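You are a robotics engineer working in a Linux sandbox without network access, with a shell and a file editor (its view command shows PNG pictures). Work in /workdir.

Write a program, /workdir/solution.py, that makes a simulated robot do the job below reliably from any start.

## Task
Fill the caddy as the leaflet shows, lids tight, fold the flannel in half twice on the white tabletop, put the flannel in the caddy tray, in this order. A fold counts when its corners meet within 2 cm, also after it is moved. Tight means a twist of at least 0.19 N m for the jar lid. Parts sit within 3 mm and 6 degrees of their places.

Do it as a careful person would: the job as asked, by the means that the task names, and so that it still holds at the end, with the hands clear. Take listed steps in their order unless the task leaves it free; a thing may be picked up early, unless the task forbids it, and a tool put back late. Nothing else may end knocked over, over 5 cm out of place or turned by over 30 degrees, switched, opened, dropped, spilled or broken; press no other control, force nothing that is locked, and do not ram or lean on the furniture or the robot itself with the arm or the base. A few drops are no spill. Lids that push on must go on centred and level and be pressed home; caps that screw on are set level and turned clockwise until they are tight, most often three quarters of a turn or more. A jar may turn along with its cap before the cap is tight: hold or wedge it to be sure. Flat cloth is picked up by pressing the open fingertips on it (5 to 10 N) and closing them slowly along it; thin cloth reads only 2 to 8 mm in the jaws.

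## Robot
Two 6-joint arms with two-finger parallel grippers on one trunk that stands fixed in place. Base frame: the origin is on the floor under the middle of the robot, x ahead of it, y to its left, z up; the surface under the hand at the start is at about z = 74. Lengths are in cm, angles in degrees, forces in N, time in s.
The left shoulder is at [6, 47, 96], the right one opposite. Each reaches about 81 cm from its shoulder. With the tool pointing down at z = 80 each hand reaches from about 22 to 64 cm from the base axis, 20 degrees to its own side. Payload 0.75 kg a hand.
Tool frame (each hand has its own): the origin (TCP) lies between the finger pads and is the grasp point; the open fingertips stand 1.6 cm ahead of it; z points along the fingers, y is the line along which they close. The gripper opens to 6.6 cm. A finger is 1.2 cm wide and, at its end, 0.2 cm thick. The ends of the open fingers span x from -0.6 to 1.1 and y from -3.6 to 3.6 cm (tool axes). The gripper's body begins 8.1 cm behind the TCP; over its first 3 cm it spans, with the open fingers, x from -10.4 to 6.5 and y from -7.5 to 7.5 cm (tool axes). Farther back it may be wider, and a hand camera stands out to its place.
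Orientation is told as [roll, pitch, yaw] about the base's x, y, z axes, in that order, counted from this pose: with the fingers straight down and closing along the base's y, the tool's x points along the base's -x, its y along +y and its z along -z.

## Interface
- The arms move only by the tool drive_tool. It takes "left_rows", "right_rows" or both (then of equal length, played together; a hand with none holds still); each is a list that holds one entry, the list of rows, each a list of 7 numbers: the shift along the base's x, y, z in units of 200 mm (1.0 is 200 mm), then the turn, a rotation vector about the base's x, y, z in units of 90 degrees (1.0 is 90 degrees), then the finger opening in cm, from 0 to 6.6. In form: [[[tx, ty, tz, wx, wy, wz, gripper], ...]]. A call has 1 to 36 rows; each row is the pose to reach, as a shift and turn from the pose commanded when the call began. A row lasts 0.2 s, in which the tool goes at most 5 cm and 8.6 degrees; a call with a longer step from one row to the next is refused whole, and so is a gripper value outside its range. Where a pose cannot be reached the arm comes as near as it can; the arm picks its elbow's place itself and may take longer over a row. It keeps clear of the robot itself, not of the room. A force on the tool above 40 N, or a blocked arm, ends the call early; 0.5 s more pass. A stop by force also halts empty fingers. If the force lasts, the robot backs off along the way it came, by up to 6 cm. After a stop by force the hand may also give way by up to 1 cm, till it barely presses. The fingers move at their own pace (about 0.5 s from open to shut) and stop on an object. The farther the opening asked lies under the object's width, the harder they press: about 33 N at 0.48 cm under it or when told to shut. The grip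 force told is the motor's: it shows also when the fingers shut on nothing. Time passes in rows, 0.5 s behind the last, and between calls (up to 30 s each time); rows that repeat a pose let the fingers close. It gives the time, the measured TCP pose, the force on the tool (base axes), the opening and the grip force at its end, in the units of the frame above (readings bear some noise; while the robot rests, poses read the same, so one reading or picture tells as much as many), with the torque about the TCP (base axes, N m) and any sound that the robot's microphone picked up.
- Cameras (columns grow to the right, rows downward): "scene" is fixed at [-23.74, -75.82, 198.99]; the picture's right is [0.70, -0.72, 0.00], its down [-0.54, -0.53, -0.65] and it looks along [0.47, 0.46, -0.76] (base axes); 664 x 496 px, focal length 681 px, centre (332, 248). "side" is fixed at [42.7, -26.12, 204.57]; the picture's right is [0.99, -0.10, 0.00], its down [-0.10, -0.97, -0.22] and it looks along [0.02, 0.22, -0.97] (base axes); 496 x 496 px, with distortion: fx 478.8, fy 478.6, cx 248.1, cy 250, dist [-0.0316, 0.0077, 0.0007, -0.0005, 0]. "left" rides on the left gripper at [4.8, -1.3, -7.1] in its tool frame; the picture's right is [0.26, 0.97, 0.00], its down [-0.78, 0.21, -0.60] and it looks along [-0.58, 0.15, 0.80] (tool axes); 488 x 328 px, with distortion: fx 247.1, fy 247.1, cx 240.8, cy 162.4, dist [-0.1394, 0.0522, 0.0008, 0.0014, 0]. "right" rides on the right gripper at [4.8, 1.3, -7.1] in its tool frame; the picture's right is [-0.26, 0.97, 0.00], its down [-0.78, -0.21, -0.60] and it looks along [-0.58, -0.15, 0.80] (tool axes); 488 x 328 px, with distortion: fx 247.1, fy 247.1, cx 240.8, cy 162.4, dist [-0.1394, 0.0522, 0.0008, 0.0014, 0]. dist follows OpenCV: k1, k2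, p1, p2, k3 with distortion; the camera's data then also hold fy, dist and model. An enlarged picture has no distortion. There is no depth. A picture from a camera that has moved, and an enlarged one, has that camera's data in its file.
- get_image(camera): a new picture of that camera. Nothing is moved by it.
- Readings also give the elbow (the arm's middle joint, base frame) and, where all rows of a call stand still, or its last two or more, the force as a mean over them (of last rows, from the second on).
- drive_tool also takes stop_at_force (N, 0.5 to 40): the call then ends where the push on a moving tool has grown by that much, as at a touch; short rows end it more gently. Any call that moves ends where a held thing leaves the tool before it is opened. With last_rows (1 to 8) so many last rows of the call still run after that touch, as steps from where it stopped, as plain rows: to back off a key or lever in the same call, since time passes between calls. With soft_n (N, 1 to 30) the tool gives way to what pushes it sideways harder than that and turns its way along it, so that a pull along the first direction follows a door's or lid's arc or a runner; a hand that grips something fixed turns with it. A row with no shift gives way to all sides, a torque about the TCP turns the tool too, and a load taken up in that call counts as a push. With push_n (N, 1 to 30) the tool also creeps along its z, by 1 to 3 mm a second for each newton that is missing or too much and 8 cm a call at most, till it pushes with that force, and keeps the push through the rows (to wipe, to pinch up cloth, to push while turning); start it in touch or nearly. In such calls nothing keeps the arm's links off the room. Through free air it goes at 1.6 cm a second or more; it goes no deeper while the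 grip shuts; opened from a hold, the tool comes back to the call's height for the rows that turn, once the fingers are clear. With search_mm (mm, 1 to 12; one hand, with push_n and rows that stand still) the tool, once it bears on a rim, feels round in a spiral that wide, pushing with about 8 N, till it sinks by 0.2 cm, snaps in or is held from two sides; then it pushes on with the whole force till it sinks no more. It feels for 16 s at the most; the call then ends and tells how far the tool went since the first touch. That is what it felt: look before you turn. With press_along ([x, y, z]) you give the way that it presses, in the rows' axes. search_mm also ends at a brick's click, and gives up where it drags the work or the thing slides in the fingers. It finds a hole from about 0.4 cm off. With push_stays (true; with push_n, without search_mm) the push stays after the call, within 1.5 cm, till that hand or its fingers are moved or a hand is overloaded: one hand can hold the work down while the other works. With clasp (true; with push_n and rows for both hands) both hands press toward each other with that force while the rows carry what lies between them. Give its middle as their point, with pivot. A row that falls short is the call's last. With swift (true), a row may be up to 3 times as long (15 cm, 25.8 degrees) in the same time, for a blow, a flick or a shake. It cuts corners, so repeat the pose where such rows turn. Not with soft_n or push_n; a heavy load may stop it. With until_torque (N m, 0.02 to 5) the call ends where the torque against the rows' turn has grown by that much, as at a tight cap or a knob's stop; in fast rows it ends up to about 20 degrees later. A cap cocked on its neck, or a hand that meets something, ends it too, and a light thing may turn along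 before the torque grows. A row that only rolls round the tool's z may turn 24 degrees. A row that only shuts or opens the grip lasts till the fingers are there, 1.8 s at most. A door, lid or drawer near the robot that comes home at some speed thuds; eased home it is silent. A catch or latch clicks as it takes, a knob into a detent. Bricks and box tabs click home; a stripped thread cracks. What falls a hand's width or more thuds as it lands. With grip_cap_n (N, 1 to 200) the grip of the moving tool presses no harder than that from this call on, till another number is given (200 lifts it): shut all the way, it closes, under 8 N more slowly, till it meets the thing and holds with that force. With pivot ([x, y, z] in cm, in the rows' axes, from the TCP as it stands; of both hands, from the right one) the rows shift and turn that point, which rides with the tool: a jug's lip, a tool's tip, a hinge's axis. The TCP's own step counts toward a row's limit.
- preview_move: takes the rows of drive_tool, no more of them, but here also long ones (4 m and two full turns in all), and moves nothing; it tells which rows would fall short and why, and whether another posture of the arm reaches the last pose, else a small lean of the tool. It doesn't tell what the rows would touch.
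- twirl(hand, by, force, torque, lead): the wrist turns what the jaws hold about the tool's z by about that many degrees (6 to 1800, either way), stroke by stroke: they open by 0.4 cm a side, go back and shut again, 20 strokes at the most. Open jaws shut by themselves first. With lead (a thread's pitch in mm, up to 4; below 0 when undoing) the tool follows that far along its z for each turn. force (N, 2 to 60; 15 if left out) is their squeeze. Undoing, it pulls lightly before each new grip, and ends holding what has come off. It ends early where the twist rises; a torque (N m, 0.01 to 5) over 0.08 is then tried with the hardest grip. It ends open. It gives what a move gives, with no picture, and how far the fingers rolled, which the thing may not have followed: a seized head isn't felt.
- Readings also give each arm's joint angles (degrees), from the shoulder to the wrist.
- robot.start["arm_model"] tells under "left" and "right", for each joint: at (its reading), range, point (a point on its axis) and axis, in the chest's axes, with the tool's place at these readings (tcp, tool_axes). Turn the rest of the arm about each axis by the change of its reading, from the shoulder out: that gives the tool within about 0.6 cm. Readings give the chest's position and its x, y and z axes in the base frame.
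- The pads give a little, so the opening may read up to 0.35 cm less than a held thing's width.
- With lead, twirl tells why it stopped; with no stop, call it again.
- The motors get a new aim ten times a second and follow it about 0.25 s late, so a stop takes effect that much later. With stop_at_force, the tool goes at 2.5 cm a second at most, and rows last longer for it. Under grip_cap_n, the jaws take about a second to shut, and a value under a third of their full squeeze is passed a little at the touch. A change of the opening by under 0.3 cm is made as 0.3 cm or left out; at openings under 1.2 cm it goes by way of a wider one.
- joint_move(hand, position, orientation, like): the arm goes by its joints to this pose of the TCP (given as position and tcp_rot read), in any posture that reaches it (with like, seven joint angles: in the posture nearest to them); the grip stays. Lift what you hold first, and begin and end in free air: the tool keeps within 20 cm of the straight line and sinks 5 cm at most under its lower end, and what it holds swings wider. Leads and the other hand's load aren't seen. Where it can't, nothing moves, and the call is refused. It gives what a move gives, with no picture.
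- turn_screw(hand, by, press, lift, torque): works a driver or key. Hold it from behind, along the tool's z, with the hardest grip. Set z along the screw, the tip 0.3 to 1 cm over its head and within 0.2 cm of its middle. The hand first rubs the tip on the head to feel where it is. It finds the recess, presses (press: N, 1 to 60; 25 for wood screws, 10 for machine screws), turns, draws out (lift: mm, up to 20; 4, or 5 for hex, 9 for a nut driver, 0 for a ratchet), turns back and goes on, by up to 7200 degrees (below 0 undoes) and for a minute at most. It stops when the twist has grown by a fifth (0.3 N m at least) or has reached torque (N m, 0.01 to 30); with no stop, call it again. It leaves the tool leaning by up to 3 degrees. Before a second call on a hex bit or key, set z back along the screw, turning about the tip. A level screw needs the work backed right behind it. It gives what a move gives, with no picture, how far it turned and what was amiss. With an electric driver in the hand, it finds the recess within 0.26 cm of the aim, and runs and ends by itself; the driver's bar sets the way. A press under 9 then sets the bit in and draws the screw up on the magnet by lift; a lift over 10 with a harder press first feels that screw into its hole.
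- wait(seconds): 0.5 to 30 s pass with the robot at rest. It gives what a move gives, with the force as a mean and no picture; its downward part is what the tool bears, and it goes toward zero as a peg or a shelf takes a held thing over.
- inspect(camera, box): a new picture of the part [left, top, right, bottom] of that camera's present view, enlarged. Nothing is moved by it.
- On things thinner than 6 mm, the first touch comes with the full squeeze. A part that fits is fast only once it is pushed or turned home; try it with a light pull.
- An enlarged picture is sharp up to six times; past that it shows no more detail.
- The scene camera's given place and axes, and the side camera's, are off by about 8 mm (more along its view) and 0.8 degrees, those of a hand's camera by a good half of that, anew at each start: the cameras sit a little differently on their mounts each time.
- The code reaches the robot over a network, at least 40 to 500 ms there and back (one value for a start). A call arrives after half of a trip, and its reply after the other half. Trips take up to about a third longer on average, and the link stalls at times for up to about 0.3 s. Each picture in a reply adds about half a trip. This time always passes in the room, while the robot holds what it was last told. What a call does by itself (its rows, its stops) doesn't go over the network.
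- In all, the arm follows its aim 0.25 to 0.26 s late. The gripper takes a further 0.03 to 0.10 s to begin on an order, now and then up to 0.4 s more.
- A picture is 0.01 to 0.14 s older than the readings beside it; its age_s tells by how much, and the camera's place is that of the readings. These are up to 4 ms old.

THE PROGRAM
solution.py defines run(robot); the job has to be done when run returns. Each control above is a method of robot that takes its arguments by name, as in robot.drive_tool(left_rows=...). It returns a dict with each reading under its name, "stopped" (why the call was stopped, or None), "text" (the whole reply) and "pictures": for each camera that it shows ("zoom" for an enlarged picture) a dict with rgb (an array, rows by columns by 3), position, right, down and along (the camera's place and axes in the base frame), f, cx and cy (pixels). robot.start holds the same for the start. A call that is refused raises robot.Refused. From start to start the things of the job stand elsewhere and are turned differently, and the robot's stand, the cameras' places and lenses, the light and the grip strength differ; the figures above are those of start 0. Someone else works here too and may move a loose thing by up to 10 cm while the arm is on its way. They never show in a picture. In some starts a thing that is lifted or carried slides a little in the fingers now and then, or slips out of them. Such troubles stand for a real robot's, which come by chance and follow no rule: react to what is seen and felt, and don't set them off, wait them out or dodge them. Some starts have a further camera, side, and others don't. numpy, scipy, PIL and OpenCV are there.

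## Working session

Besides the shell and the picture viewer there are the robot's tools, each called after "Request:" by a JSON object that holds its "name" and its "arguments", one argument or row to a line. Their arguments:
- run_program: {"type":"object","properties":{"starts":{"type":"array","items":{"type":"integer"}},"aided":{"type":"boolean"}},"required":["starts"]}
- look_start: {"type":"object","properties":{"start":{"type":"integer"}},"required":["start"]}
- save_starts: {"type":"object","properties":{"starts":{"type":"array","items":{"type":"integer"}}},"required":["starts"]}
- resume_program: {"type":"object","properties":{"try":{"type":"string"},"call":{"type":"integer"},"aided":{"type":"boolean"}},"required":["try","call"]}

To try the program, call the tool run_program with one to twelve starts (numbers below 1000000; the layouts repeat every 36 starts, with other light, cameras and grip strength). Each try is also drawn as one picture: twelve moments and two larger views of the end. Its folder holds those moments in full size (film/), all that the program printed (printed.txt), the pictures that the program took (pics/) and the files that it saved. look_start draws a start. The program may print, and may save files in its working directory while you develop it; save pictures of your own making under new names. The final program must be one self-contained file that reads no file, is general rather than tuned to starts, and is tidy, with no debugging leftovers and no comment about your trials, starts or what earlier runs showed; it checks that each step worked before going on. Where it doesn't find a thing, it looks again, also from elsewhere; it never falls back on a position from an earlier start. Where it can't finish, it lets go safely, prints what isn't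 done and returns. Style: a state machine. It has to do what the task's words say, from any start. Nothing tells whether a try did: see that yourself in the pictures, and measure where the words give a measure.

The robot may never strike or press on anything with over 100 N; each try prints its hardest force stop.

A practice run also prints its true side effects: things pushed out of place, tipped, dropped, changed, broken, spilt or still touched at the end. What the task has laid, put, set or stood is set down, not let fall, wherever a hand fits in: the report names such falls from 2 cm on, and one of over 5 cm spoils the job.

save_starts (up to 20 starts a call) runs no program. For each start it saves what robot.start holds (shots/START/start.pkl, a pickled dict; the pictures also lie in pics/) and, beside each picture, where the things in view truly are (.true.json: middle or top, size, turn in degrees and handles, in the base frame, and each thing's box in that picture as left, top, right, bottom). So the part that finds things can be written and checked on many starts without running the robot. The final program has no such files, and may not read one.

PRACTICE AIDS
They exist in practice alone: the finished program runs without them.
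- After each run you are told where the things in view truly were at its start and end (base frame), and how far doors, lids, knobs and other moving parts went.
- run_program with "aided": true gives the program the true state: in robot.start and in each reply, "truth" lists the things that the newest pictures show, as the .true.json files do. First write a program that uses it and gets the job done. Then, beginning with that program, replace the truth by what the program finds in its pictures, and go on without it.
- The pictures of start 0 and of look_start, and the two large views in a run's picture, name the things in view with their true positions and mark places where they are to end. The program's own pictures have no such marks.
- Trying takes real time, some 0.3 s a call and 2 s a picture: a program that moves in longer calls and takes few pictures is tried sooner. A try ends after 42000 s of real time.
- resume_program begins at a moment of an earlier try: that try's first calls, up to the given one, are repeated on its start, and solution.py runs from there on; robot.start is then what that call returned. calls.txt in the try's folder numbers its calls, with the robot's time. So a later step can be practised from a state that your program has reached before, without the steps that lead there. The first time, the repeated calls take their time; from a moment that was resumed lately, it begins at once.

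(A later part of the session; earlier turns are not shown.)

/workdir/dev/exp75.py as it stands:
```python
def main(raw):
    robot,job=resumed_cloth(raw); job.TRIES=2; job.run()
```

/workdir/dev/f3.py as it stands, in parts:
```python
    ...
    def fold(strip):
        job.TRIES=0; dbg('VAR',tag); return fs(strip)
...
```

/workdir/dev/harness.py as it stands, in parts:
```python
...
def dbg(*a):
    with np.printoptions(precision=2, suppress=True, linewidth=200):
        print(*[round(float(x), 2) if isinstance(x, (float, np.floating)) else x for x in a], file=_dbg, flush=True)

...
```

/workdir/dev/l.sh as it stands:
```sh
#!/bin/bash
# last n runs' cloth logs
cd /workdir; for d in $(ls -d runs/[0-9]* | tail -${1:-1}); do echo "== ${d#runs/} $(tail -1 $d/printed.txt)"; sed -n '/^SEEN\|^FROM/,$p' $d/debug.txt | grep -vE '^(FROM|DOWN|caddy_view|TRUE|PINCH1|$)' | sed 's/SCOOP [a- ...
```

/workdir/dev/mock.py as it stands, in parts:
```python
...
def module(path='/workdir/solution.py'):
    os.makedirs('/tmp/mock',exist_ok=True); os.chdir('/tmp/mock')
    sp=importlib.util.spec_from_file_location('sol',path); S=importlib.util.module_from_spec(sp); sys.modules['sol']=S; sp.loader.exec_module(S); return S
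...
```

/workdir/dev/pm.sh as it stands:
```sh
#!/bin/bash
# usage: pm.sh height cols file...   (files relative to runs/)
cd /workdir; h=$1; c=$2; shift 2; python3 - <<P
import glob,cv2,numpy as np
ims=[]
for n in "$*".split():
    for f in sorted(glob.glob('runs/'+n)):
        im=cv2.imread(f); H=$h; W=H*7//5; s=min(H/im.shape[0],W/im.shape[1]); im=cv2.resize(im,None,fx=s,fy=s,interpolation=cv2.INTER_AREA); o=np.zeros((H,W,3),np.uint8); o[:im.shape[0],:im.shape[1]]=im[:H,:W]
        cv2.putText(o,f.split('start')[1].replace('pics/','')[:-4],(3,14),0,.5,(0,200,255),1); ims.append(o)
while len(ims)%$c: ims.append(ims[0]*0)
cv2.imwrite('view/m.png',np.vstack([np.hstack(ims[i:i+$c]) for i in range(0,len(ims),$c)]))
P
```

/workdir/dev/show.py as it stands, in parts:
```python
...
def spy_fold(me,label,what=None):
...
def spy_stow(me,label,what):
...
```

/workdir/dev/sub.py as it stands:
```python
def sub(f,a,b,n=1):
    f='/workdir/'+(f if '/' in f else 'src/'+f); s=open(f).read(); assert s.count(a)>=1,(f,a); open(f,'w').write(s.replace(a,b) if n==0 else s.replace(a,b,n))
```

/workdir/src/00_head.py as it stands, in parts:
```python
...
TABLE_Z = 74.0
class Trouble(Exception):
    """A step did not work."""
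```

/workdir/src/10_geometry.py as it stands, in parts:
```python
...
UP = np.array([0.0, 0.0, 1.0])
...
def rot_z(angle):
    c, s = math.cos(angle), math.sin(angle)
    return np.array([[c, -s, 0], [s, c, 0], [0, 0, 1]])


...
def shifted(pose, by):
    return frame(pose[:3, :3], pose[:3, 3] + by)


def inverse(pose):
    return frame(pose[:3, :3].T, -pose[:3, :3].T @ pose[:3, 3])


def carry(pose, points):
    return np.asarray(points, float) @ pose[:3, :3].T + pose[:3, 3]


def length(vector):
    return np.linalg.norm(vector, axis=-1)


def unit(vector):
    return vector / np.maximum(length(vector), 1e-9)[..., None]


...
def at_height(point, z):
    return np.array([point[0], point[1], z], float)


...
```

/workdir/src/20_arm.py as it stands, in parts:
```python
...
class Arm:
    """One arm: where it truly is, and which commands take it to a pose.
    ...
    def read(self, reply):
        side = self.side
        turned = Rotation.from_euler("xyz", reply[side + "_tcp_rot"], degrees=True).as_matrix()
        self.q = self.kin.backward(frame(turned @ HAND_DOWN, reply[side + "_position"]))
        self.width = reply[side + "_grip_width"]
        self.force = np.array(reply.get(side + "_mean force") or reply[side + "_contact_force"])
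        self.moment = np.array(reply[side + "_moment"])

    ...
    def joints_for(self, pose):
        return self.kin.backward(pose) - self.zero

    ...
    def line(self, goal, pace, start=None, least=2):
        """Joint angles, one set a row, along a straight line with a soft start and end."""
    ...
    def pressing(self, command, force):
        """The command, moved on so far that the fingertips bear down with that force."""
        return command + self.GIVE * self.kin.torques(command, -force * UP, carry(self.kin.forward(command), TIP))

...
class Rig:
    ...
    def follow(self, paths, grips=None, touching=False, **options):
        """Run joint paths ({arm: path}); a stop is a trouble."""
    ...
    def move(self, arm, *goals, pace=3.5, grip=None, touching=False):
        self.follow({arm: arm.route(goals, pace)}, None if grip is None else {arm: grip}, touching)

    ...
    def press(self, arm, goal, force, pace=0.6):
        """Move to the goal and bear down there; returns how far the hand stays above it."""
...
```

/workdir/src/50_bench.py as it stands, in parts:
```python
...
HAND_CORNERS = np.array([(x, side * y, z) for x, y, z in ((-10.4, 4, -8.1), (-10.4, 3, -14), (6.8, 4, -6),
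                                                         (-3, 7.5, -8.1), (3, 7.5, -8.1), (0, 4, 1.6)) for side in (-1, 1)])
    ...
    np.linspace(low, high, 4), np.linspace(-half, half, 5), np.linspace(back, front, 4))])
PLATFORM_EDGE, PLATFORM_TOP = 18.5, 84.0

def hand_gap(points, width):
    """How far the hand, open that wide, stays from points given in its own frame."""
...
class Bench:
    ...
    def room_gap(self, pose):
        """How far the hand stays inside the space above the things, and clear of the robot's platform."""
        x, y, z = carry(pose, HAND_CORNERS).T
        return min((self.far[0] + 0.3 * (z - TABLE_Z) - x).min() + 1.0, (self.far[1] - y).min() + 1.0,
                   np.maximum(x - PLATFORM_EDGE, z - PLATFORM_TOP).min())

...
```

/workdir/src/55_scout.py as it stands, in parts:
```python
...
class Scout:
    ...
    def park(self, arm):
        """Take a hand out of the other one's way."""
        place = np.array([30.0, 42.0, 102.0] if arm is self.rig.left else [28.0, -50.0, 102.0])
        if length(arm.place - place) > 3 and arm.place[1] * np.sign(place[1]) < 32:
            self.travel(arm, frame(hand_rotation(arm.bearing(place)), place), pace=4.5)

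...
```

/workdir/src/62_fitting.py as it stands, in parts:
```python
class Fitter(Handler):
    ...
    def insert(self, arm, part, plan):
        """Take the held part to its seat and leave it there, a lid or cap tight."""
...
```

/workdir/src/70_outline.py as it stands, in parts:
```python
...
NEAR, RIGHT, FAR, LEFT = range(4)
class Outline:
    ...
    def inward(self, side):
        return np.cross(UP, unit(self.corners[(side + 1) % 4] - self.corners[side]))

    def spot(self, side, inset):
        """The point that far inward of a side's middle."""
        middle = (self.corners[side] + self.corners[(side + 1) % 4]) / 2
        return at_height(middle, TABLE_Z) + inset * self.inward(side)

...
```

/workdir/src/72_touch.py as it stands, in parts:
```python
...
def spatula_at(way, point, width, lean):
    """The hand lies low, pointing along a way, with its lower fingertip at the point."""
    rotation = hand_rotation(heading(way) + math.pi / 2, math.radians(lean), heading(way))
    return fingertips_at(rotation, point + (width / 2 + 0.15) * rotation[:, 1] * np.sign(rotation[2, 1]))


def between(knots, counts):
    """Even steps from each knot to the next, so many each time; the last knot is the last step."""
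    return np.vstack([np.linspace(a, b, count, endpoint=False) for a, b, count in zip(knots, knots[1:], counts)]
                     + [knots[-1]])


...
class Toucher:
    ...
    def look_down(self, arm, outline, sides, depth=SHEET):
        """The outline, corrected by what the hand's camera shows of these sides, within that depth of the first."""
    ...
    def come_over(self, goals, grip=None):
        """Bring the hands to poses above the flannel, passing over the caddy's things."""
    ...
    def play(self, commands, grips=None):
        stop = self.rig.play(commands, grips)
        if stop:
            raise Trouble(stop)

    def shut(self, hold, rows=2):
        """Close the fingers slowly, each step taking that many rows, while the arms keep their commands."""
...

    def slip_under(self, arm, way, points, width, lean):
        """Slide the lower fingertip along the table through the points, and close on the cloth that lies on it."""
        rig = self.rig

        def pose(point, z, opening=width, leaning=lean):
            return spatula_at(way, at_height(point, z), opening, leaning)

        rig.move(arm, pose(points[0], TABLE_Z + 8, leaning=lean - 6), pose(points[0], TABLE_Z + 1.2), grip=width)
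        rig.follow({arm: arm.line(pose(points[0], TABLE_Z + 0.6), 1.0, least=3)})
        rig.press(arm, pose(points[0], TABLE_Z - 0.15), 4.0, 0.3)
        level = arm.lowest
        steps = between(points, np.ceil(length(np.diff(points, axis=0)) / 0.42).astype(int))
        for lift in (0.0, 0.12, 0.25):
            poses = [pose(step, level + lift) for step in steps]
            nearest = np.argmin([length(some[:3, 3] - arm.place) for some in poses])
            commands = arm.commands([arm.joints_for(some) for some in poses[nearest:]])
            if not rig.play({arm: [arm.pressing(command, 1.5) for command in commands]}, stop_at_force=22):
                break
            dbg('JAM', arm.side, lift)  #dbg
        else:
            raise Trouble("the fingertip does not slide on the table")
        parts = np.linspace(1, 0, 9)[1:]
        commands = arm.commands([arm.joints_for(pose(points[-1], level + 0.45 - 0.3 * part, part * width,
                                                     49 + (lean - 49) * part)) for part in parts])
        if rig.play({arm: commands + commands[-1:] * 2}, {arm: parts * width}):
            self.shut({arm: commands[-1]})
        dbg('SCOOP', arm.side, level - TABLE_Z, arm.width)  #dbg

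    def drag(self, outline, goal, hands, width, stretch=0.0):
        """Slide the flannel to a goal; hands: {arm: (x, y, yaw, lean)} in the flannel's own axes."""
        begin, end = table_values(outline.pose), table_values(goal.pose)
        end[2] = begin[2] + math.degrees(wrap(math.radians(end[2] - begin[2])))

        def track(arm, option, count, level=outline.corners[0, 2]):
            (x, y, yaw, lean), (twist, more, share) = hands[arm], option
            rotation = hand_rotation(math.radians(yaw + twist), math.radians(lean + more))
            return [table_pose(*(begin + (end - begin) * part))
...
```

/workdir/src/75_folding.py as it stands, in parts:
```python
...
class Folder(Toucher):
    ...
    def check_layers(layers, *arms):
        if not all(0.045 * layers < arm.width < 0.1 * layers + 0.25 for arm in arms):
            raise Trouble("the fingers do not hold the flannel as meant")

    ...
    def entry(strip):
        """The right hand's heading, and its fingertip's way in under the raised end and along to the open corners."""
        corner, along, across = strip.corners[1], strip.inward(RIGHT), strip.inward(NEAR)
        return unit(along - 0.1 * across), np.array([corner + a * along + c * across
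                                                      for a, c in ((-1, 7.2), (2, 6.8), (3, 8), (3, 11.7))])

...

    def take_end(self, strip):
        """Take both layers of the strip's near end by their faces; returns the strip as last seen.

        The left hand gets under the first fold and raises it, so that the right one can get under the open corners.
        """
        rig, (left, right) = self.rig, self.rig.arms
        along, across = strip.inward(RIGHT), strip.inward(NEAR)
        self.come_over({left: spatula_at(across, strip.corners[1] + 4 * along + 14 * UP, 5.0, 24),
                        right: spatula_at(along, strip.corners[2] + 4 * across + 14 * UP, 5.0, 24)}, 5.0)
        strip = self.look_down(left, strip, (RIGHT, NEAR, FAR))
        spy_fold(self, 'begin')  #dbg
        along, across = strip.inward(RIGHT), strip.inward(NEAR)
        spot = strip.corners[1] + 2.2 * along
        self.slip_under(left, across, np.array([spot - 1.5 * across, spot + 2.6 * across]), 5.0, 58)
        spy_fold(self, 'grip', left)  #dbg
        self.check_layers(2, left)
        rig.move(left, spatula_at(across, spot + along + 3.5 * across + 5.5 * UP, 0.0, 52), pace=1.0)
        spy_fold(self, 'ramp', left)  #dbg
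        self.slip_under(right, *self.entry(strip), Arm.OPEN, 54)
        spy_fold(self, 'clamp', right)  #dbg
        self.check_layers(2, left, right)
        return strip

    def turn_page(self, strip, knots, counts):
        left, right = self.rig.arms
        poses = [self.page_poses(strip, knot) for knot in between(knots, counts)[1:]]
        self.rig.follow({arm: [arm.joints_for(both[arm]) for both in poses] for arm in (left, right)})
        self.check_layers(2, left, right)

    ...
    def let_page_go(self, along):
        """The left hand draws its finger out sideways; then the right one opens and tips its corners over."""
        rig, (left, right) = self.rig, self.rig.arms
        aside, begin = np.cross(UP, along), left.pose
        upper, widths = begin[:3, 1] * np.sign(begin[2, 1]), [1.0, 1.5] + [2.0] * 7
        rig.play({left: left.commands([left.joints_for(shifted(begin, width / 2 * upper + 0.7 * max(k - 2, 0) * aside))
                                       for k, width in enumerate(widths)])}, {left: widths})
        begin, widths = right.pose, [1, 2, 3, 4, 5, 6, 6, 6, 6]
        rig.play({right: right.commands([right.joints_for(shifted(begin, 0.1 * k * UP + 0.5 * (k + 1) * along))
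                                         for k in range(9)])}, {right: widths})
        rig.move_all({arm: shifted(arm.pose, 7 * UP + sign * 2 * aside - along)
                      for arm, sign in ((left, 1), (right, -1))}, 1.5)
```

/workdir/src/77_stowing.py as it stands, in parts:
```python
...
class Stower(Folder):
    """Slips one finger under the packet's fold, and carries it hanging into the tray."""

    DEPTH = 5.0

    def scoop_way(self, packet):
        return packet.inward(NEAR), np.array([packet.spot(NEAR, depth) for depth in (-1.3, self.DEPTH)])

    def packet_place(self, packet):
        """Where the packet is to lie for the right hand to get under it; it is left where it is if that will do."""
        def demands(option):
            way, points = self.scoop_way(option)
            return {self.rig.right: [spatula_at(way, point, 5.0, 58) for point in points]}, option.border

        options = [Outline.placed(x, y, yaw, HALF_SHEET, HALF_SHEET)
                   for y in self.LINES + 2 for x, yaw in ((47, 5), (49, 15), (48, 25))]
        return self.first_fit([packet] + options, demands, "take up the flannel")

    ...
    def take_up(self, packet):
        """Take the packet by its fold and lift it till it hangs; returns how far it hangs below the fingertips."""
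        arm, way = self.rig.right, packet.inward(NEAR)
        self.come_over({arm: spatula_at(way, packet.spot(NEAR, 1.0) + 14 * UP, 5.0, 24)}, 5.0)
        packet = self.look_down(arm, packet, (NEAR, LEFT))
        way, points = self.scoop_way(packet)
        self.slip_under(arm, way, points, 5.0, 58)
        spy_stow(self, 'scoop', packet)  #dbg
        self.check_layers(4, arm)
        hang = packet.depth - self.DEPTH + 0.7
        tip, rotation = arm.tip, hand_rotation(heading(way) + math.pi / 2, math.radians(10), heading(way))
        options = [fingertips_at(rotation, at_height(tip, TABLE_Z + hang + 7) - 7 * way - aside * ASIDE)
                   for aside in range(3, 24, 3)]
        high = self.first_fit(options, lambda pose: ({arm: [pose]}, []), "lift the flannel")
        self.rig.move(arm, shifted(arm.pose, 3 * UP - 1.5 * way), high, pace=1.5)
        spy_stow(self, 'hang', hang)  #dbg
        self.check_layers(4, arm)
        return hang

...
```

```bash
cd /workdir && python3 - <<'E'
import sys; sys.path.insert(0,'dev')
from sub import sub
sub('50_bench.py','''        x, y, z = carry(pose, HAND_CORNERS).T
        return min((self.far[0] + 0.3 * (z - TABLE_Z) - x).min() + 1.0, (self.far[1] - y).min() + 1.0,
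                   np.maximum(x - PLATFORM_EDGE, z - PLATFORM_TOP).min())''','''        (x, y, z), wrist = carry(pose, HAND_CORNERS).T, carry(pose, WRIST)
        return min((self.far[0] + 0.3 * (z - TABLE_Z) - x).min() + 1.0, (self.far[1] - y).min() + 1.0,
                   np.maximum(x - PLATFORM_EDGE, z - PLATFORM_TOP).min(),
                   wrist[0] - PLATFORM_EDGE + 0.65 * (wrist[2] - PLATFORM_TOP - 3.0))''')
sub('50_bench.py','PLATFORM_EDGE, PLATFORM_TOP','WRIST = np.array([0.0, 0.0, -20.0])\nPLATFORM_EDGE, PLATFORM_TOP')
s=open('src/72_touch.py').read()
a=s.index('    def slip_under'); b=s.index('    def drag(')
s=s[:a]+'''    def slip_under(self, arm, way, points, width, lean, height=0.45):
        """Slide the lower fingertip along the table through the points, and close at that height on the cloth."""
        rig = self.rig

        def pose(point, z, opening=width, leaning=lean):
            return spatula_at(way, at_height(point, z), opening, leaning)

        rig.move(arm, pose(points[0], TABLE_Z + 8, leaning=lean - 6), pose(points[0], TABLE_Z + 1.2), grip=width)
        rig.follow({arm: arm.line(pose(points[0], TABLE_Z + 0.6), 1.0, least=3)})
        rig.press(arm, pose(points[0], TABLE_Z - 0.15), 4.0, 0.3)
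        level = arm.lowest
        steps = between(points, np.ceil(length(np.diff(points, axis=0)) / 0.42).astype(int))
        commands = arm.commands([arm.joints_for(pose(step, level)) for step in steps])
        if rig.play({arm: [arm.pressing(command, 2.0) for command in commands]}, stop_at_force=30):
            raise Trouble("the fingertip does not slide on the table")
        dbg('SLID', arm.side, arm.force, carry(inverse(pose(steps[-1], level)), arm.place))  #dbg
        parts = np.linspace(1, 0, 9)[1:]
        commands = arm.commands([arm.joints_for(pose(points[-1], level + 0.15 + (height - 0.15) * (1 - part), part * width,
                                                     49 + (lean - 49) * part)) for part in parts])
        if rig.play({arm: commands + commands[-1:] * 2}, {arm: parts * width}):
            self.shut({arm: commands[-1]})
        dbg('SCOOP', arm.side, level - TABLE_Z, arm.width)  #dbg

'''+s[b:]
open('src/72_touch.py','w').write(s)

s=open('src/75_folding.py').read()
a=s.index('    def take_end'); b=s.index('    def turn_page')
s=s[:a]+'''    def come_to_corner(self, corner, along, across):
        """Bring the left hand over the first fold and the right hand over the near edge, where the two meet."""
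        self.come_over({self.rig.left: spatula_at(across, corner + 4 * along + 14 * UP, 5.0, 24),
                        self.rig.right: spatula_at(along, corner + 19 * across + 14 * UP, 5.0, 24)}, 5.0)

    def raise_fold(self, spot, along, across, layers, lift):
        """The left hand gets under the first fold at a spot, and lifts it so that the right one can follow."""
        left = self.rig.left
        self.slip_under(left, across, np.array([spot - 1.5 * across + 2.9 * along, spot + 2.6 * across]), 5.0, 58)
        spy_fold(self, 'grip', left)  #dbg
        self.check_layers(layers, left)
        self.rig.move(left, spatula_at(across, spot + 2.6 * across + lift, 0.0, 52), pace=1.0)
        spy_fold(self, 'ramp', left)  #dbg

    def leave_fold(self, aside):
        """The left hand opens and draws its finger out from under the fold."""
        left = self.rig.left
        begin, widths = left.pose, [1.0, 1.5] + [2.0] * 7
        upper = begin[:3, 1] * np.sign(begin[2, 1])
        self.play({left: left.commands([left.joints_for(shifted(begin, width / 2 * upper + 0.7 * max(k - 2, 0) * aside))
                                        for k, width in enumerate(widths)])}, {left: widths})

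    def take_end(self, strip):
        """Both hands take both layers of the strip's near end by their faces; returns the strip as last seen."""
        left, right = self.rig.arms
        self.come_to_corner(strip.corners[1], strip.inward(RIGHT), strip.inward(NEAR))
        strip = self.look_down(left, strip, (RIGHT, NEAR, FAR))
        spy_fold(self, 'begin')  #dbg
        along, across = strip.inward(RIGHT), strip.inward(NEAR)
        self.raise_fold(strip.corners[1] + 2.2 * along, along, across, 2, along + 0.9 * across + 5.5 * UP)
        self.slip_under(right, *self.entry(strip), Arm.OPEN, 54)
        spy_fold(self, 'clamp', right)  #dbg
        self.check_layers(2, left, right)
        return strip

'''+s[b:]
a=s.index('        aside, begin = np.cross(UP, along)'); b=s.index('        begin, widths = right.pose')
s=s[:a]+'''        aside = np.cross(UP, along)
        self.leave_fold(aside)
'''+s[b:]
open('src/75_folding.py','w').write(s)

s=open('src/77_stowing.py').read()
s=s.replace('"""Slips one finger under the packet\'s fold, and carries it hanging into the tray."""','"""Takes the packet by its second fold, and carries it hanging into the tray."""')
s=s.replace('for depth in (-1.3, self.DEPTH)','for depth in (-1.0, self.DEPTH)')
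s=s.replace('''{self.rig.right: [spatula_at(way, point, 5.0, 58) for point in points]}, option.border''','''({self.rig.right: [spatula_at(way, point, Arm.OPEN, 54) for point in points],
                     self.rig.left: [spatula_at(option.inward(LEFT), option.spot(LEFT, -1.5), 5.0, 58)]}, option.border)''')
a=s.index('        arm, way = self.rig.right, packet.inward(NEAR)'); b=s.index('        hang = packet.depth')
s=s[:a]+'''        left, arm = self.rig.arms
        self.come_to_corner(packet.corners[0], packet.inward(NEAR), packet.inward(LEFT))
        packet = self.look_down(left, packet, (NEAR, LEFT, RIGHT))
        spy_fold(self, 'begin')  #dbg
        (way, points), across = self.scoop_way(packet), packet.inward(LEFT)
        self.raise_fold(packet.corners[0] + 3.2 * way, way, across, 4, 0.4 * across + 3.7 * UP)
        self.slip_under(arm, way, points, Arm.OPEN, 54, 1.5)
        spy_stow(self, 'scoop', packet)  #dbg
        self.check_layers(4, arm)
        self.leave_fold(-across)
        self.rig.move(left, shifted(left.pose, 12 * UP - 4 * across))
        self.scout.park(left)
'''+s[b:]
open('src/77_stowing.py','w').write(s)
E
dev/mk2.sh dev/rs.py dev/exp75.py; python3 dev/tq17.py 2>&1 | tail -40 | cut -c1-200
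```

```text
ok
HANDS 0.0 (array([37.6,  7.9, 82.1]), array([37. ,  3.7, 77.6]))
HANDS 0.0 (array([39.5,  9. , 79.5]), array([39.3,  3.3, 76.1]))
HANDS 0.0 (array([39.5,  9. , 79.5]), array([42.9,  3.8, 76.1]))
HANDS 0.0 (array([39.5,  9. , 79.5]), array([41. ,  4.1, 76.8]))
28 B 3.0 E 51.0 P stay [[(0,0),(0,0,0.65)],[(25,0),(0,0)]] body/obst/room [-2.1  1.  -1.9]
HANDS 0.0 (array([37.6,  6.9, 82.1]), array([37. ,  2.7, 77.6]))
HANDS 0.0 (array([39.5,  8. , 79.5]), array([39.3,  2.3, 76.1]))
HANDS 0.0 (array([39.5,  8. , 79.5]), array([42.9,  2.8, 76.2]))
HANDS 0.0 (array([39.5,  8. , 79.5]), array([41. ,  3.1, 76.8]))
29 B 2.0 E 51.0 P stay [[(0,0),(50,0)],[(50,0),(0,0)]] body/obst/room [-2.1  0.9 -0.7]
HANDS 0.0 (array([37.6,  6.9, 82.1]), array([37. ,  2.7, 77.6]))
HANDS 0.0 (array([39.5,  8. , 79.5]), array([39.3,  2.3, 76.1]))
HANDS 0.0 (array([39.5,  8. , 79.5]), array([42.9,  2.8, 76.2]))
HANDS 0.0 (array([39.5,  8. , 79.5]), array([41. ,  3.1, 76.9]))
30 B 2.0 E 51.0 P stay [[(0,0),(0,0,0.65)],[(50,0),(0,0)]] body/obst/room [-2.   1.3 -0.7]
HANDS 0.0 (array([37.6,  6.9, 82.1]), array([37. ,  2.7, 77.7]))
HANDS 0.0 (array([39.5,  8. , 79.5]), array([39.3,  2.3, 76.2]))
HANDS 0.0 (array([39.5,  8. , 79.5]), array([42.9,  2.8, 76.2]))
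HANDS 0.0 (array([39.5,  8. , 79.5]), array([41. ,  3.1, 76.9]))
31 B 2.0 E 51.0 P stay [[(0,0),(0,0)],[(50,0),(0,0)]] body/obst/room [-1.9  1.4 -0.7]
HANDS 0.0 (array([37.6,  8.9, 82. ]), array([37. ,  4.7, 77.8]))
HANDS 0.0 (array([38. , 10. , 79.5]), array([37.4,  4.3, 76.1]))
HANDS 0.0 (array([38. , 10. , 79.5]), array([41.4,  4.8, 76.2]))
HANDS 0.0 (array([38. , 10. , 79.5]), array([39.5,  5.1, 76.9]))
32 B 4.0 E 49.5 P stay [[(0,0),(0,0)],[(25,0),(0,0)]] body/obst/room [-1.9  0.7 -1.9]
HANDS 0.0 (array([37.5,  4.8, 82.2]), array([37. ,  0.7, 77.9]))
HANDS 0.0 (array([39.5,  6. , 79.6]), array([38.9,  0.3, 76.2]))
HANDS 0.0 (array([39.5,  6. , 79.6]), array([42.9,  0.8, 76.3]))
HANDS 0.0 (array([39.5,  6. , 79.6]), array([41. ,  1. , 76.9]))
33 B 0.0 E 51.0 P stay [[(0,0),(0,0)],[(50,10),(0,0)]] body/obst/room [-1.6  1.1 -0.7]
HANDS 0.1 (array([37.6,  7.9, 82.1]), array([37. ,  3.7, 77.4]))
HANDS 0.0 (array([39.5,  9. , 79.5]), array([39.3,  3.3, 76. ]))
HANDS 0.0 (array([39.5,  9. , 79.5]), array([42.9,  3.8, 76.1]))
HANDS 0.0 (array([39.5,  9. , 79.5]), array([41. ,  4.1, 76.8]))
34 B 3.0 E 51.0 P stay [[(0,0),(50,0)],[(25,0),(0,0)]] body/obst/room [-2.2  1.3 -1.9]
HANDS 0.0 (array([37.6,  7.9, 82.1]), array([37. ,  3.8, 78.9]))
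HANDS 0.0 (array([39.5,  9. , 79.5]), array([38.5,  3.2, 76.6]))
HANDS 0.0 (array([39.5,  9. , 79.5]), array([42.9,  3.9, 76.6]))
HANDS 0.0 (array([39.5,  9. , 79.5]), array([41. ,  4.1, 77.4]))
35 B 3.0 E 51.0 P stay [[(0,0),(50,0,0.65)],[(25,0),(90,0)]] body/obst/room [-1.3  1.2 -1.8]
```

```bash
cd /workdir && cat > dev/tq19.py <<'E'
import sys; sys.path.insert(0,'/workdir/dev')
from mock import *
S=module(); UP=S.UP; X=S.AHEAD; Y=-S.ASIDE
def skin(w):
    f=[(x,s*(w/2+t*k),z) for z,lo,hi,t in S.FINGER for x in (lo,(lo+hi)/2,hi) for s in(-1,1) for k in (0,1)]
    return np.vstack([S.HAND_SKIN,f])
def gap(a,wa,b,wb): return min(S.hand_gap(S.carry(S.inverse(a)@b,skin(wb)),wa),S.hand_gap(S.carry(S.inverse(b)@a,skin(wa)),wb))
c=np.array([36,11,74.])
print(S.FINGER)
for inset,lift in((3.2,3.7),(3.2,3.0),(4.0,3.7)):
    L=S.spatula_at(Y,c+inset*X+3.0*Y+lift*UP,0,52)
    print(inset,lift,[round(gap(L,0.4,S.spatula_at(X,c+7.4*Y+d*X+h*UP,w,l),w),1) for d,h,w,l in((-1,8,6.6,48),(-1,0,6.6,54),(2,0,6.6,54),(5,0,6.6,54),(5,1,3,51),(5,1.5,0,49))])
L=S.spatula_at(Y,c+3.2*X+3.5*Y+5.5*UP,0,52); w=S.unit(X-.1*Y)
print('strip',[round(gap(L,0.2,S.spatula_at(w,c+y*Y+d*X+h*UP,6.6,l),6.6),1) for d,y,h,l in((-1,7.2,8,48),(-1,7.2,0,54),(2,6.8,0,54),(3,8,0,54))])
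E
python3 dev/tq19.py
```

```text
[[ 1.6  -0.6   0.62  0.25]
 [-3.2  -1.    1.65  2.4 ]
 [-4.3  -1.5   2.2   3.4 ]
 [-6.4  -1.5   2.2   4.2 ]]
3.2 3.7 [np.float64(3.0), np.float64(0.9), np.float64(-1.5), np.float64(-1.9), np.float64(-2.4), np.float64(-1.8)]
3.2 3.0 [np.float64(3.3), np.float64(1.0), np.float64(-1.1), np.float64(-2.4), np.float64(-2.4), np.float64(-2.3)]
4.0 3.7 [np.float64(3.1), np.float64(1.5), np.float64(-1.0), np.float64(-2.3), np.float64(-2.0), np.float64(-1.4)]
strip [np.float64(2.4), np.float64(1.5), np.float64(-0.8), np.float64(-0.5)]
```

```bash
cd /workdir && cat >> dev/tq19.py <<'E'
for ang in (15,25,35):
  for inset,lift in((3.2,3.7),(4.0,3.7)):
    wl=S.rot_z(np.radians(-ang))@Y; L=S.spatula_at(wl,c+inset*X+2.8*Y+lift*UP,0,52)
    print(ang,inset,lift,[float(round(gap(L,0.4,S.spatula_at(X,c+7.4*Y+d*X+h*UP,w,l),w),1)) for d,h,w,l in((-1,8,6.6,48),(-1,0,6.6,54),(2,0,6.6,54),(5,0,6.6,54),(5,1,3,51),(5,1.5,0,49))])
E
python3 dev/tq19.py | tail -6
```

```text
15 3.2 3.7 [4.5, 1.8, -0.5, -0.9, -0.9, -0.5]
15 4.0 3.7 [4.7, 2.5, 0.1, -0.9, -0.7, -0.5]
25 3.2 3.7 [4.7, 2.6, 0.4, -0.6, -0.3, 0.2]
25 4.0 3.7 [5.2, 3.3, 0.9, -0.3, -0.0, 0.4]
35 3.2 3.7 [4.6, 2.9, 1.1, 0.0, 0.3, 1.0]
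35 4.0 3.7 [5.1, 3.2, 1.8, 0.3, 0.8, 1.1]
```

```bash
cd /workdir && python3 - <<'E'
import sys; sys.path.insert(0,'dev')
from sub import sub
s=open('src/75_folding.py').read()
a=s.index('    def raise_fold'); b=s.index('    def leave_fold')
s=s[:a]+'''    def raise_fold(self, way, points, layers, lift):
        """The left hand gets under the first fold and lifts it, so that the right one can follow.

        Its fingertip slides partly toward the robot, for straight ahead it would dig into the table.
        """
        left = self.rig.left
        self.slip_under(left, way, points, 5.0, 58)
        spy_fold(self, 'grip', left)  #dbg
        self.check_layers(layers, left)
        self.rig.move(left, spatula_at(way, points[-1] + lift, 0.0, 52), pace=1.0)
        spy_fold(self, 'ramp', left)  #dbg

'''+s[b:]
s=s.replace('''        self.raise_fold(strip.corners[1] + 2.2 * along, along, across, 2, along + 0.9 * across + 5.5 * UP)
''','''        points = strip.corners[1] + np.array([[5.1, -1.5], [2.2, 2.6]]) @ [along, across]
        self.raise_fold(across, points, 2, along + 0.9 * across + 5.5 * UP)
''')
open('src/75_folding.py','w').write(s)
sub('77_stowing.py','''    def packet_place''','''    def side_way(self, packet):
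        """The left hand's heading, and its fingertip's way in under the packet's left side."""
        axes = np.array([packet.inward(NEAR), packet.inward(LEFT)])
        return unit([-0.65, 1.0] @ axes), packet.corners[0] + np.array([[6.7, -1.5], [3.8, 2.8]]) @ axes

    def packet_place''')
sub('77_stowing.py','''            way, points = self.scoop_way(option)
            return ({self.rig.right: [spatula_at(way, point, Arm.OPEN, 54) for point in points],
                     self.rig.left: [spatula_at(option.inward(LEFT), option.spot(LEFT, -1.5), 5.0, 58)]}, option.border)''','''            ways = {self.rig.left: (*self.side_way(option), 5.0, 58), self.rig.right: (*self.scoop_way(option), Arm.OPEN, 54)}
            return ({arm: [spatula_at(way, point, width, lean) for point in points]
                     for arm, (way, points, width, lean) in ways.items()}, option.border)''')
sub('77_stowing.py','''self.raise_fold(packet.corners[0] + 3.2 * way, way, across, 4, 0.4 * across + 3.7 * UP)''','''self.raise_fold(*self.side_way(packet), 4, 0.4 * across + 3.7 * UP)''')
sub('77_stowing.py','''        self.leave_fold(-across)
''','''        self.leave_fold(-self.side_way(packet)[0])
''')
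E
dev/mk2.sh dev/rs.py dev/exp75.py; python3 dev/tq17.py 2>&1 | grep -v HANDS | cut -c1-200
```

```text
ok
 0 B 0.0 E 51.0 P stay [[(0,0),(0,0)],[(50,10),(0,0)]] body/obst/room [-1.7  0.8 -0.7]
 1 B 0.0 E 51.0 P stay [[(0,0),(0,0)],[(50,10),(90,10)]] body/obst/room [-0.8  1.4 -0.7]
 2 B 5.0 E 49.5 P stay [[(0,0),(0,0)],[(25,0),(0,0)]] body/obst/room [-2.1  0.8 -1.9]
 3 B 5.0 E 49.5 P stay [[(0,0),(0,0)],[(25,0),(0,0)]] body/obst/room [-2.   1.1 -1.9]
 4 B 0.0 E 51.0 P stay [[(0,0),(0,0)],[(50,10),(0,0)]] body/obst/room [-1.9  1.5 -0.7]
 5 B 5.0 E 49.5 P stay [[(0,0),(0,0,0.65)],[(25,0),(25,0)]] body/obst/room [-1.9  1.4 -1.8]
 6 B 5.0 E 49.5 P stay [[(0,0),(0,0,0.65)],[(25,0),(0,0)]] body/obst/room [-2.2  1.  -1.9]
 7 B 4.0 E 49.5 P stay [[(0,0),(0,0)],[(25,0),(0,0)]] body/obst/room [-2.   1.2 -1.9]
 8 B 2.0 E 51.0 P stay [[(0,0),(0,0)],[(50,0),(0,0)]] body/obst/room [-1.9  0.8 -0.7]
 9 B 0.0 E 51.0 P stay [[(0,0),(0,0)],[(50,10),(0,0)]] body/obst/room [-1.7  1.1 -0.7]
10 B 2.0 E 51.0 P stay [[(0,0),(0,0)],[(50,0),(0,0)]] body/obst/room [-1.9  1.1 -0.7]
11 B 0.0 E 51.0 P stay [[(0,0),(0,0)],[(50,10),(0,0)]] body/obst/room [-1.6  1.5 -0.7]
12 B 5.0 E 49.5 P stay [[(0,0),(0,0)],[(25,0),(0,0)]] body/obst/room [-2.   1.5 -1.9]
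13 B 1.0 E 51.0 P stay [[(0,0),(0,0)],[(50,10),(0,0)]] body/obst/room [-1.7  0.9 -0.7]
14 B 9.0 E 46.5 P [47.  3.  5.] [[(0,0),(0,0,0.65)],[(25,0),(25,10,0.65)],[(0,0)]] body/obst/room [-2.3  1.2 -1.8]
15 B 0.0 E 51.0 P stay [[(0,0),(0,0)],[(50,10),(0,0)]] body/obst/room [-1.6  1.2 -0.7]
16 B 0.0 E 51.0 P stay [[(0,0),(0,0)],[(50,10),(0,0)]] body/obst/room [-1.6  1.4 -0.7]
17 B 0.0 E 51.0 P stay [[(0,0),(0,0)],[(50,10),(0,0)]] body/obst/room [-1.6  1.5 -0.7]
18 B 0.0 E 51.0 P stay [[(0,0),(0,0)],[(50,10),(0,0)]] body/obst/room [-1.6  1.4 -0.7]
19 B 2.0 E 51.0 P stay [[(0,0),(0,0)],[(50,0),(0,0)]] body/obst/room [-1.9  1.1 -0.7]
20 B 0.0 E 51.0 P stay [[(0,0),(0,0)],[(50,10),(0,0)]] body/obst/room [-1.7  1.2 -0.7]
21 B 4.0 E 49.5 P stay [[(0,0),(0,0)],[(25,0),(0,0)]] body/obst/room [-1.9  1.1 -1.9]
22 B 4.0 E 49.5 P stay [[(0,0),(0,0)],[(25,0),(0,0)]] body/obst/room [-2.   1.4 -1.9]
23 B 2.0 E 51.0 P stay [[(0,0),(0,0,0.65)],[(50,0),(0,0)]] body/obst/room [-2.1  1.6 -0.7]
24 B 9.0 E 46.5 P [47.  3.  5.] [[(0,0),(-90,0,0.65)],[(25,0),(25,0)],[(0,0)]] body/obst/room [-2.4  0.9 -1.8]
25 B 0.0 E 51.0 P stay [[(0,0),(0,0)],[(50,10),(0,0)]] body/obst/room [-1.7  1.3 -0.7]
26 B 0.0 E 51.0 P stay [[(0,0),(0,0)],[(50,10),(0,0)]] body/obst/room [-1.7  1.4 -0.7]
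27 B 0.0 E 51.0 P stay [[(0,0),(0,0,0.65)],[(50,10),(-25,0)]] body/obst/room [-2.2  1.5 -0.7]
28 B 3.0 E 51.0 P stay [[(0,0),(0,0,0.65)],[(25,0),(0,0)]] body/obst/room [-2.1  1.  -1.9]
29 B 2.0 E 51.0 P stay [[(0,0),(50,0)],[(50,0),(0,0)]] body/obst/room [-2.1  0.9 -0.7]
30 B 2.0 E 51.0 P stay [[(0,0),(0,0,0.65)],[(50,0),(0,0)]] body/obst/room [-2.   1.3 -0.7]
31 B 2.0 E 51.0 P stay [[(0,0),(0,0)],[(50,0),(0,0)]] body/obst/room [-1.9  1.4 -0.7]
32 B 4.0 E 49.5 P stay [[(0,0),(0,0)],[(25,0),(0,0)]] body/obst/room [-1.9  0.7 -1.9]
33 B 0.0 E 51.0 P stay [[(0,0),(0,0)],[(50,10),(0,0)]] body/obst/room [-1.6  1.1 -0.7]
34 B 3.0 E 51.0 P stay [[(0,0),(50,0)],[(25,0),(0,0)]] body/obst/room [-2.2  1.3 -1.9]
35 B 3.0 E 51.0 P stay [[(0,0),(50,0,0.65)],[(25,0),(90,0)]] body/obst/room [-0.8  1.2 -1.8]
```

Request:
{"name": "resume_program", "arguments": {
  "try": "102_start10",
  "call": 513,
  "aided": true
}}

```text
start 10: the program ran to its end; ended at 1044 s after 66 calls; force stops 0; side effects: none; picture: runs/111_start10/film.png
truly, at the start (base frame, cm): caddy middle [38.7, -30.5, 75.5], turned -14.0 degrees; soaking jar middle [33.0, 36.6, 76.8], turned 60.0 degrees; ring sieve middle [40.9, 34.5, 76.3], turned 175.0 degrees; silver wash bottle middle [54.9, 27.6, 78.5], turned 88.0 degrees; eye loupe middle [36.2, 23.9, 76.2], turned 107.0 degrees; ring brush middle [39.6, 40.6, 78.5], turned -98.0 degrees; jar lid middle [48.7, 43.5, 74.7], turned 162.0 degrees; bottle cap middle [29.2, 25.9, 75.0], turned 165.0 degrees; flannel middle [48.2, 4.5, 74.2], its own corners [[31.9, 17.2, 74.1], [34.9, -11.2, 74.3], [64.5, -8.3, 74.1], [61.6, 20.2, 74.1]], 96% lying open; white tabletop top [56.2, 7.5, 74.0], turned -90.0 degrees; caddy tray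 top [39.8, -26.1, 74.8], turned -14.0 degrees
truly, at the end (base frame, cm): caddy middle [38.7, -30.5, 75.5], turned -14.0 degrees; soaking jar middle [30.0, -38.7, 77.6], turned 131.0 degrees; silver wash bottle middle [36.6, -42.3, 79.3], turned 15.0 degrees; eye loupe middle [43.1, -43.9, 77.0], turned 106.0 degrees; ring brush middle [40.9, -38.2, 79.3], turned 4.0 degrees; jar lid middle [30.0, -38.7, 80.0], turned -175.0 degrees; bottle cap middle [36.6, -42.3, 83.4], turned -97.0 degrees; flannel middle [43.0, 1.9, 74.4], its own corners [[51.9, -1.6, 74.1], [51.6, -3.0, 74.8], [51.9, -2.3, 74.4], [52.0, -1.7, 74.3]], 26% lying open; white tabletop top [56.2, 7.5, 74.0], turned -90.0 degrees; caddy tray top [39.8, -26.0, 74.8], turned -14.0 degrees; leaflet middle [77.3, -9.2, 87.3], turned -90.0 degrees
stow: the fingers do not hold the flannel as meant
stow: the fingertip does not slide on the table
not done:
```

Request:
{"name": "resume_program", "arguments": {
  "try": "102_start6",
  "call": 448,
  "aided": true
}}

```text
start 6: the program ran to its end; ended at 1059 s after 97 calls; force stops 0; side effects: flannel is still touched; picture: runs/112_start6/film.png
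truly, at the start (base frame, cm): caddy middle [42.5, -29.1, 75.5], turned -158.0 degrees; soaking jar middle [27.5, -2.1, 76.8], turned 59.0 degrees; ring sieve middle [37.2, 32.2, 76.3], turned 65.0 degrees; silver wash bottle middle [30.6, 27.2, 78.5], turned -51.0 degrees; eye loupe middle [57.7, 35.3, 76.2], turned 28.0 degrees; ring brush middle [27.8, 36.9, 78.5], turned -74.0 degrees; jar lid middle [34.7, 47.0, 74.7], turned -92.0 degrees; bottle cap middle [46.4, 26.8, 75.0], turned 111.0 degrees; flannel middle [49.7, 6.1, 74.2], its own corners [[33.7, 19.2, 74.1], [36.1, -9.3, 74.3], [65.7, -7.1, 74.1], [63.4, 21.5, 74.1]], 97% lying open; white tabletop top [56.2, 7.5, 74.0], turned -90.0 degrees; caddy tray top [44.2, -33.4, 74.8], turned -158.0 degrees
truly, at the end (base frame, cm): caddy middle [42.5, -29.1, 75.5], turned -158.0 degrees; soaking jar middle [44.7, -17.4, 77.6], turned -107.0 degrees; silver wash bottle middle [37.3, -18.2, 79.3], turned -103.0 degrees; eye loupe middle [31.2, -20.7, 77.0], turned -77.0 degrees; ring brush middle [36.2, -24.1, 79.3], turned 173.0 degrees; jar lid middle [44.7, -17.4, 80.0], turned -17.0 degrees; bottle cap middle [37.3, -18.2, 83.4], turned -132.0 degrees; flannel middle [27.9, -17.2, 100.1], its own corners [[21.3, -17.5, 90.4], [25.0, -20.0, 94.6], [26.1, -19.6, 93.7], [23.9, -18.8, 90.7]], 9% lying open; white tabletop top [56.2, 7.5, 74.0], turned -90.0 degrees; caddy tray top [44.2, -33.4, 74.8], turned -158.0 degrees
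stow: the fingers do not hold the flannel as meant
stow: the caddy is not in sight
not done:
```

```bash
cd /workdir && W=500 dev/l.sh 2
```

```text
== 111_start10 not done: 
SEEN 5 1 [48.5 4.6 -87.6] [29.2 14.9 30. 14.8] [0.9 1. 0.9 0.4] true gaps [0.4 0.5]
F2SLID left [5.7 -2.8 -7.8] [-0.15 -0.06 -0.05]
 | grip 0.24 Q -0.2 0.5 | ramp 0.24 Q -0.4 1.4SLID right [3.4 12.2 -6.1] [-0.35 0.15 -0.23]
 | clamp 0.22 Q-tip -2.8 -2.8 2.1 d -0.1 -0.1 0.3 | back E 49.4 -1.6 | seen err -0.0 0.2 yaw 7 | laid Q-tip 0.0 -2.0 2.7 Emoved 0.8 0.9 | end SPREAD 1.56 Q-E -0.3 -0.9 0.4 Emoved 1.9 0.4
SEEN 37 2 [42.8 4.5 12.3] [15.1 14.3 14.8 14.3] [1. 0.5 0.6 1. ] true spread 1.56 x [-0.5 -0. 0.3 0.3] y [-0.7 -0.1 0.4 0.5]
F2SLID left [-4.2 13.1 10.9] [-1.26 1.5 -2.42]
 | grip 0.00 Q 0.8 -0.3
TROUBLE 45 stow the fingers do not hold the flannel as meant 
SEEN 55 2 [42.8 2.7 19.1] [14.9 14.3 15.4 14.3] [1. 1. 1. 1.] true spread 1.62 x [-0.6 0. 0.3 0.2] y [-0.7 -0.1 0.3 0.5]
F2
TROUBLE 61 stow the fingertip does not slide on the table 
== 112_start6 not done: 
SEEN 5 1 [48.8 5.3 -90.6] [29.9 14.9 29.5 14.8] [0.9 1. 0.8 0.4] true gaps [0.5 0.5]
F2SLID left [6.3 -2.7 -6.7] [-0.16 -0. 0.01]
 | grip 0.23 Q 0.0 0.1 | ramp 0.22 Q -0.4 1.4SLID right [1. 11.5 -5.8] [-0.52 0.23 -0.4 ]
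 | clamp 0.23 Q-tip -2.5 -1.9 2.7 d 0.0 -0.2 0.2 | back E 49.2 -0.3 | seen err -0.6 -0.2 yaw 3 | laid Q-tip 0.6 -1.5 3.0 Emoved 0.8 0.6 | end SPREAD 0.86 Q-E -0.1 -0.3 0.4 Emoved 2.2 0.2
SEEN 37 2 [43. 5.5 9.3] [15.3 14.2 14. 14.8] [1. 0.4 0.5 0.7] true spread 0.86 x [-0.1 -0. 0.2 -0.1] y [-0.2 -0. 0. 0.3]
SEEN 41 2 [43. 5.4 10.2] [15. 14.1 14.8 14.7] [1. 1. 0.7 1. ] true spread 0.86 x [-0.1 -0. 0.2 -0.1] y [-0.2 -0. 0. 0.3]
F2SLID left [-6.3 4.5 5.4] [-0.08 0.14 -0.11]
 | grip 0.18 Q 1.0 0.0
TROUBLE 49 stow the fingers do not hold the flannel as meant 
SEEN 59 2 [43. 3.5 20.7] [15.2 14.6 14.6 14.5] [1. 0.9 1. 1. ] true spread 0.87 x [-0.1 -0. 0.2 -0. ] y [-0.2 -0. -0. 0.3]
F2SLID left [-4.7 8.6 9.2] [-1.17 0.87 -1.32]
 | grip 0.20 Q 0.0 0.4 | ramp 0.20 Q -0.2 0.7SLID right [-7. -7.5 7.8] [-1.15 0.66 -0.73]
 | scoop 0.34 pushed 0.4 1.1 3.0 3.4 | hang 10.5 true 9.4 10.3 13.4 14.2TRAY [1. -0.] (-1, 10, 0)
find_caddy 42.07 -29.01 0.04 [49.2 -49.8 -88. ]
find_caddy 42 -28 0.04 [49.2 -48.6 -92. ]
find_caddy 50 -22 0.09 [60. -48. 44.]
find_caddy 36 -36 0.01 [39.6 -12.6 -60. ]
find_caddy 52 -36 0.01 [52.2 -48. 32. ]
find_caddy 34 -18 0.09 [48. -45. 20.]
TROUBLE 94 stow the caddy is not in sight 
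```

```bash
cd /workdir && ls runs/112_start6/*.jpg | head -20; dev/pm.sh 330 3 '112_start6/end.jpg' '112_start6/grip.jpg' '112_start6/ramp.jpg' '112_start6/scoop.jpg' '112_start6/hang.jpg' '111_start10/grip.jpg'
```

```text
runs/112_start6/001_trouble_.jpg
runs/112_start6/002_trouble_.jpg
runs/112_start6/003_trouble_.jpg
runs/112_start6/004_trouble_.jpg
runs/112_start6/005_trouble_.jpg
runs/112_start6/006_trouble_.jpg
runs/112_start6/back.jpg
runs/112_start6/clamp.jpg
runs/112_start6/end.jpg
runs/112_start6/grip.jpg
runs/112_start6/hang.jpg
runs/112_start6/laid.jpg
runs/112_start6/ramp.jpg
runs/112_start6/scoop.jpg
```

View /workdir/view/m.png

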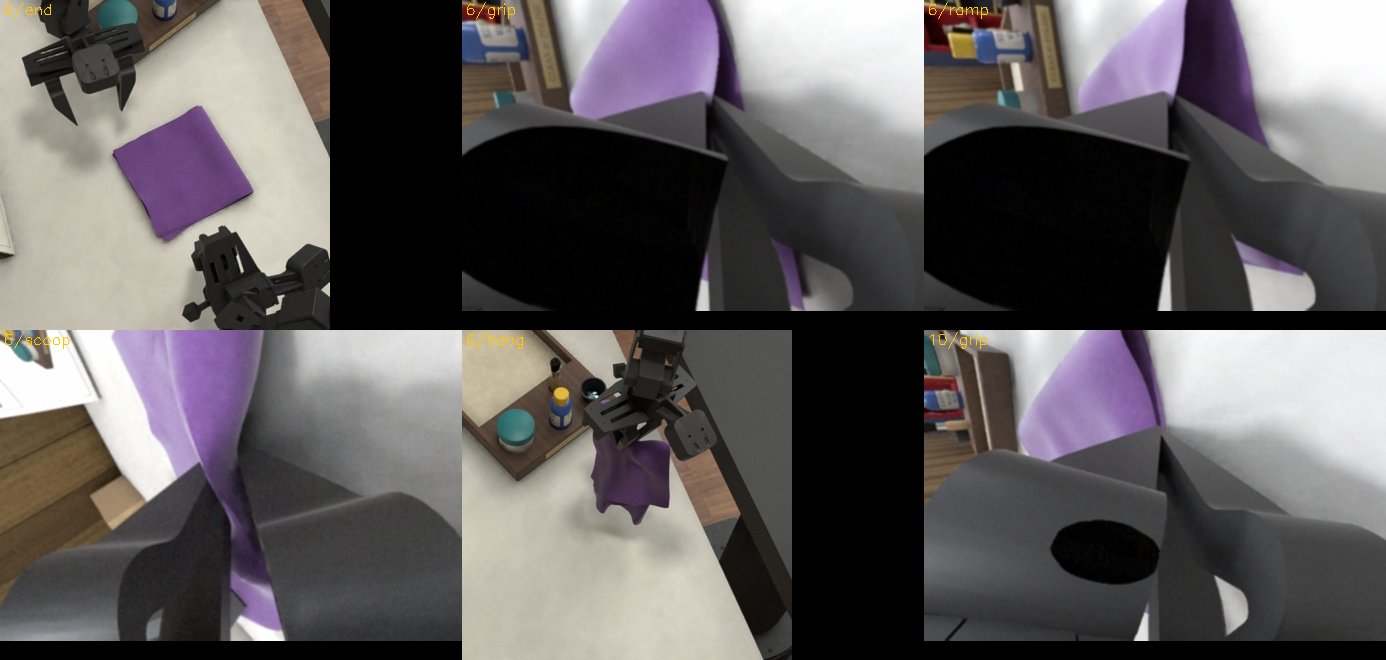

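```bash
cd /workdir && grep -l -i "scoop" dev/exp*.py dev/cl*.py | tr '\n' ' '; echo; grep -h -i "scoop\|SPREAD" runs/0[6-9]*/debug.txt runs/10[0-7]*/debug.txt | grep -i "pushed\|depth" | sed 's/  */ /g' | cut -c1-230 | tail -40
```

```text
dev/exp13.py dev/exp16.py dev/exp73.py dev/cl1.py dev/cl19.py 
 | scoop 0.46 pushed 0.9 | hang 10.5 true 11.5 10.7 11.4 11.7TRAY [1. 0.] (1, 10, 0)
 | scoop 0.32 pushed 1.4 | hang 10.5 true 11.7 10.4 11.5 11.7TRAY [ 1. -0.] (1, 10, 0)
 | scoop 0.90 pushed 2.3 2.8 2.6 2.2
 | scoop 0.30 pushed 0.1 0.5 0.4 -0.1 | hang 10.3 true 10.1 10.7 11.2 10.9TRAY [-1. -0.] (-1, 10, 0)
 | scoop 0.86 pushed 1.8 2.5 2.3 2.4
 | scoop 0.32 pushed 0.5 1.2 1.2 1.2 | hang 10.5 true 10.0 11.1 11.4 11.4TRAY [-1. 0.] (-1, 10, 0)
 | scoop 0.34 pushed 2.2 2.5 2.3 1.8 | hang 10.5 true 12.2 13.0 16.0 15.2TRAY [-1. -0.] (-1, 10, 0)
```

```bash
cd /workdir && for f in $(grep -l -i "scoop" dev/cl*.py); do echo "## $f"; grep -n -i -B1 -A1 "depth\|scoop" $f | cut -c1-220 | head -24; done | tail -70
```

```text
## dev/cl1.py
68-    return log
69:def scoop(rig,eyes,arm,e,out,lean=42,deep=2.5,F=4,name=None):
70-    yaw=wrap(heading(out)-math.pi/2); yaw=yaw if abs(yaw)<math.pi/2 else wrap(yaw+math.pi)
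--
153-    C=truec(robot,eyes); dbg('GAP1',(C[3]-C[0])[:2],(C[2]-C[1])[:2]); return C
154:def scoop2(rig,eyes,arm,e,out,lean=35,deep=2.5,F=6,hold=7.5,pace=.5,name=None,push=False):
155-    yaw=wrap(heading(out)-math.pi/2); yaw=yaw if abs(yaw)<math.pi/2 else wrap(yaw+math.pi)
## dev/cl19.py
15-    if not stay: rise(rig,{arm:arm.q+arm.lag},8)
16:def scoop(robot,rig,eyes,e,v,lean=58,w=5.0,F=2,steps=(-.3,1.0,3.0,5.5)):
17-    A=rig.right; R=face_rot(A,-v,lean,1,0); P=lambda d,z=0: face_pose(R,e-d*v+z*UP,w+.3); log=[]
--
23-        D=truec(robot,eyes); save('k%d'%(i+1),eyes.look('right',e-d*v,5)); log.append('\n  d%.1f at %.1f z %.2f f %s moved %s'%(d,-(carry(A.pose,[0,np.sign(-A.pose[2,1])*w/2,1.6])-e)@v,lowest(A)-74,A.force.round(),((C
24:    dbg('SCOOP',*log)
25-def take_up(robot,rig,eyes,e,v,lean=58,w=5.0,F=2,deep=5.0):
```

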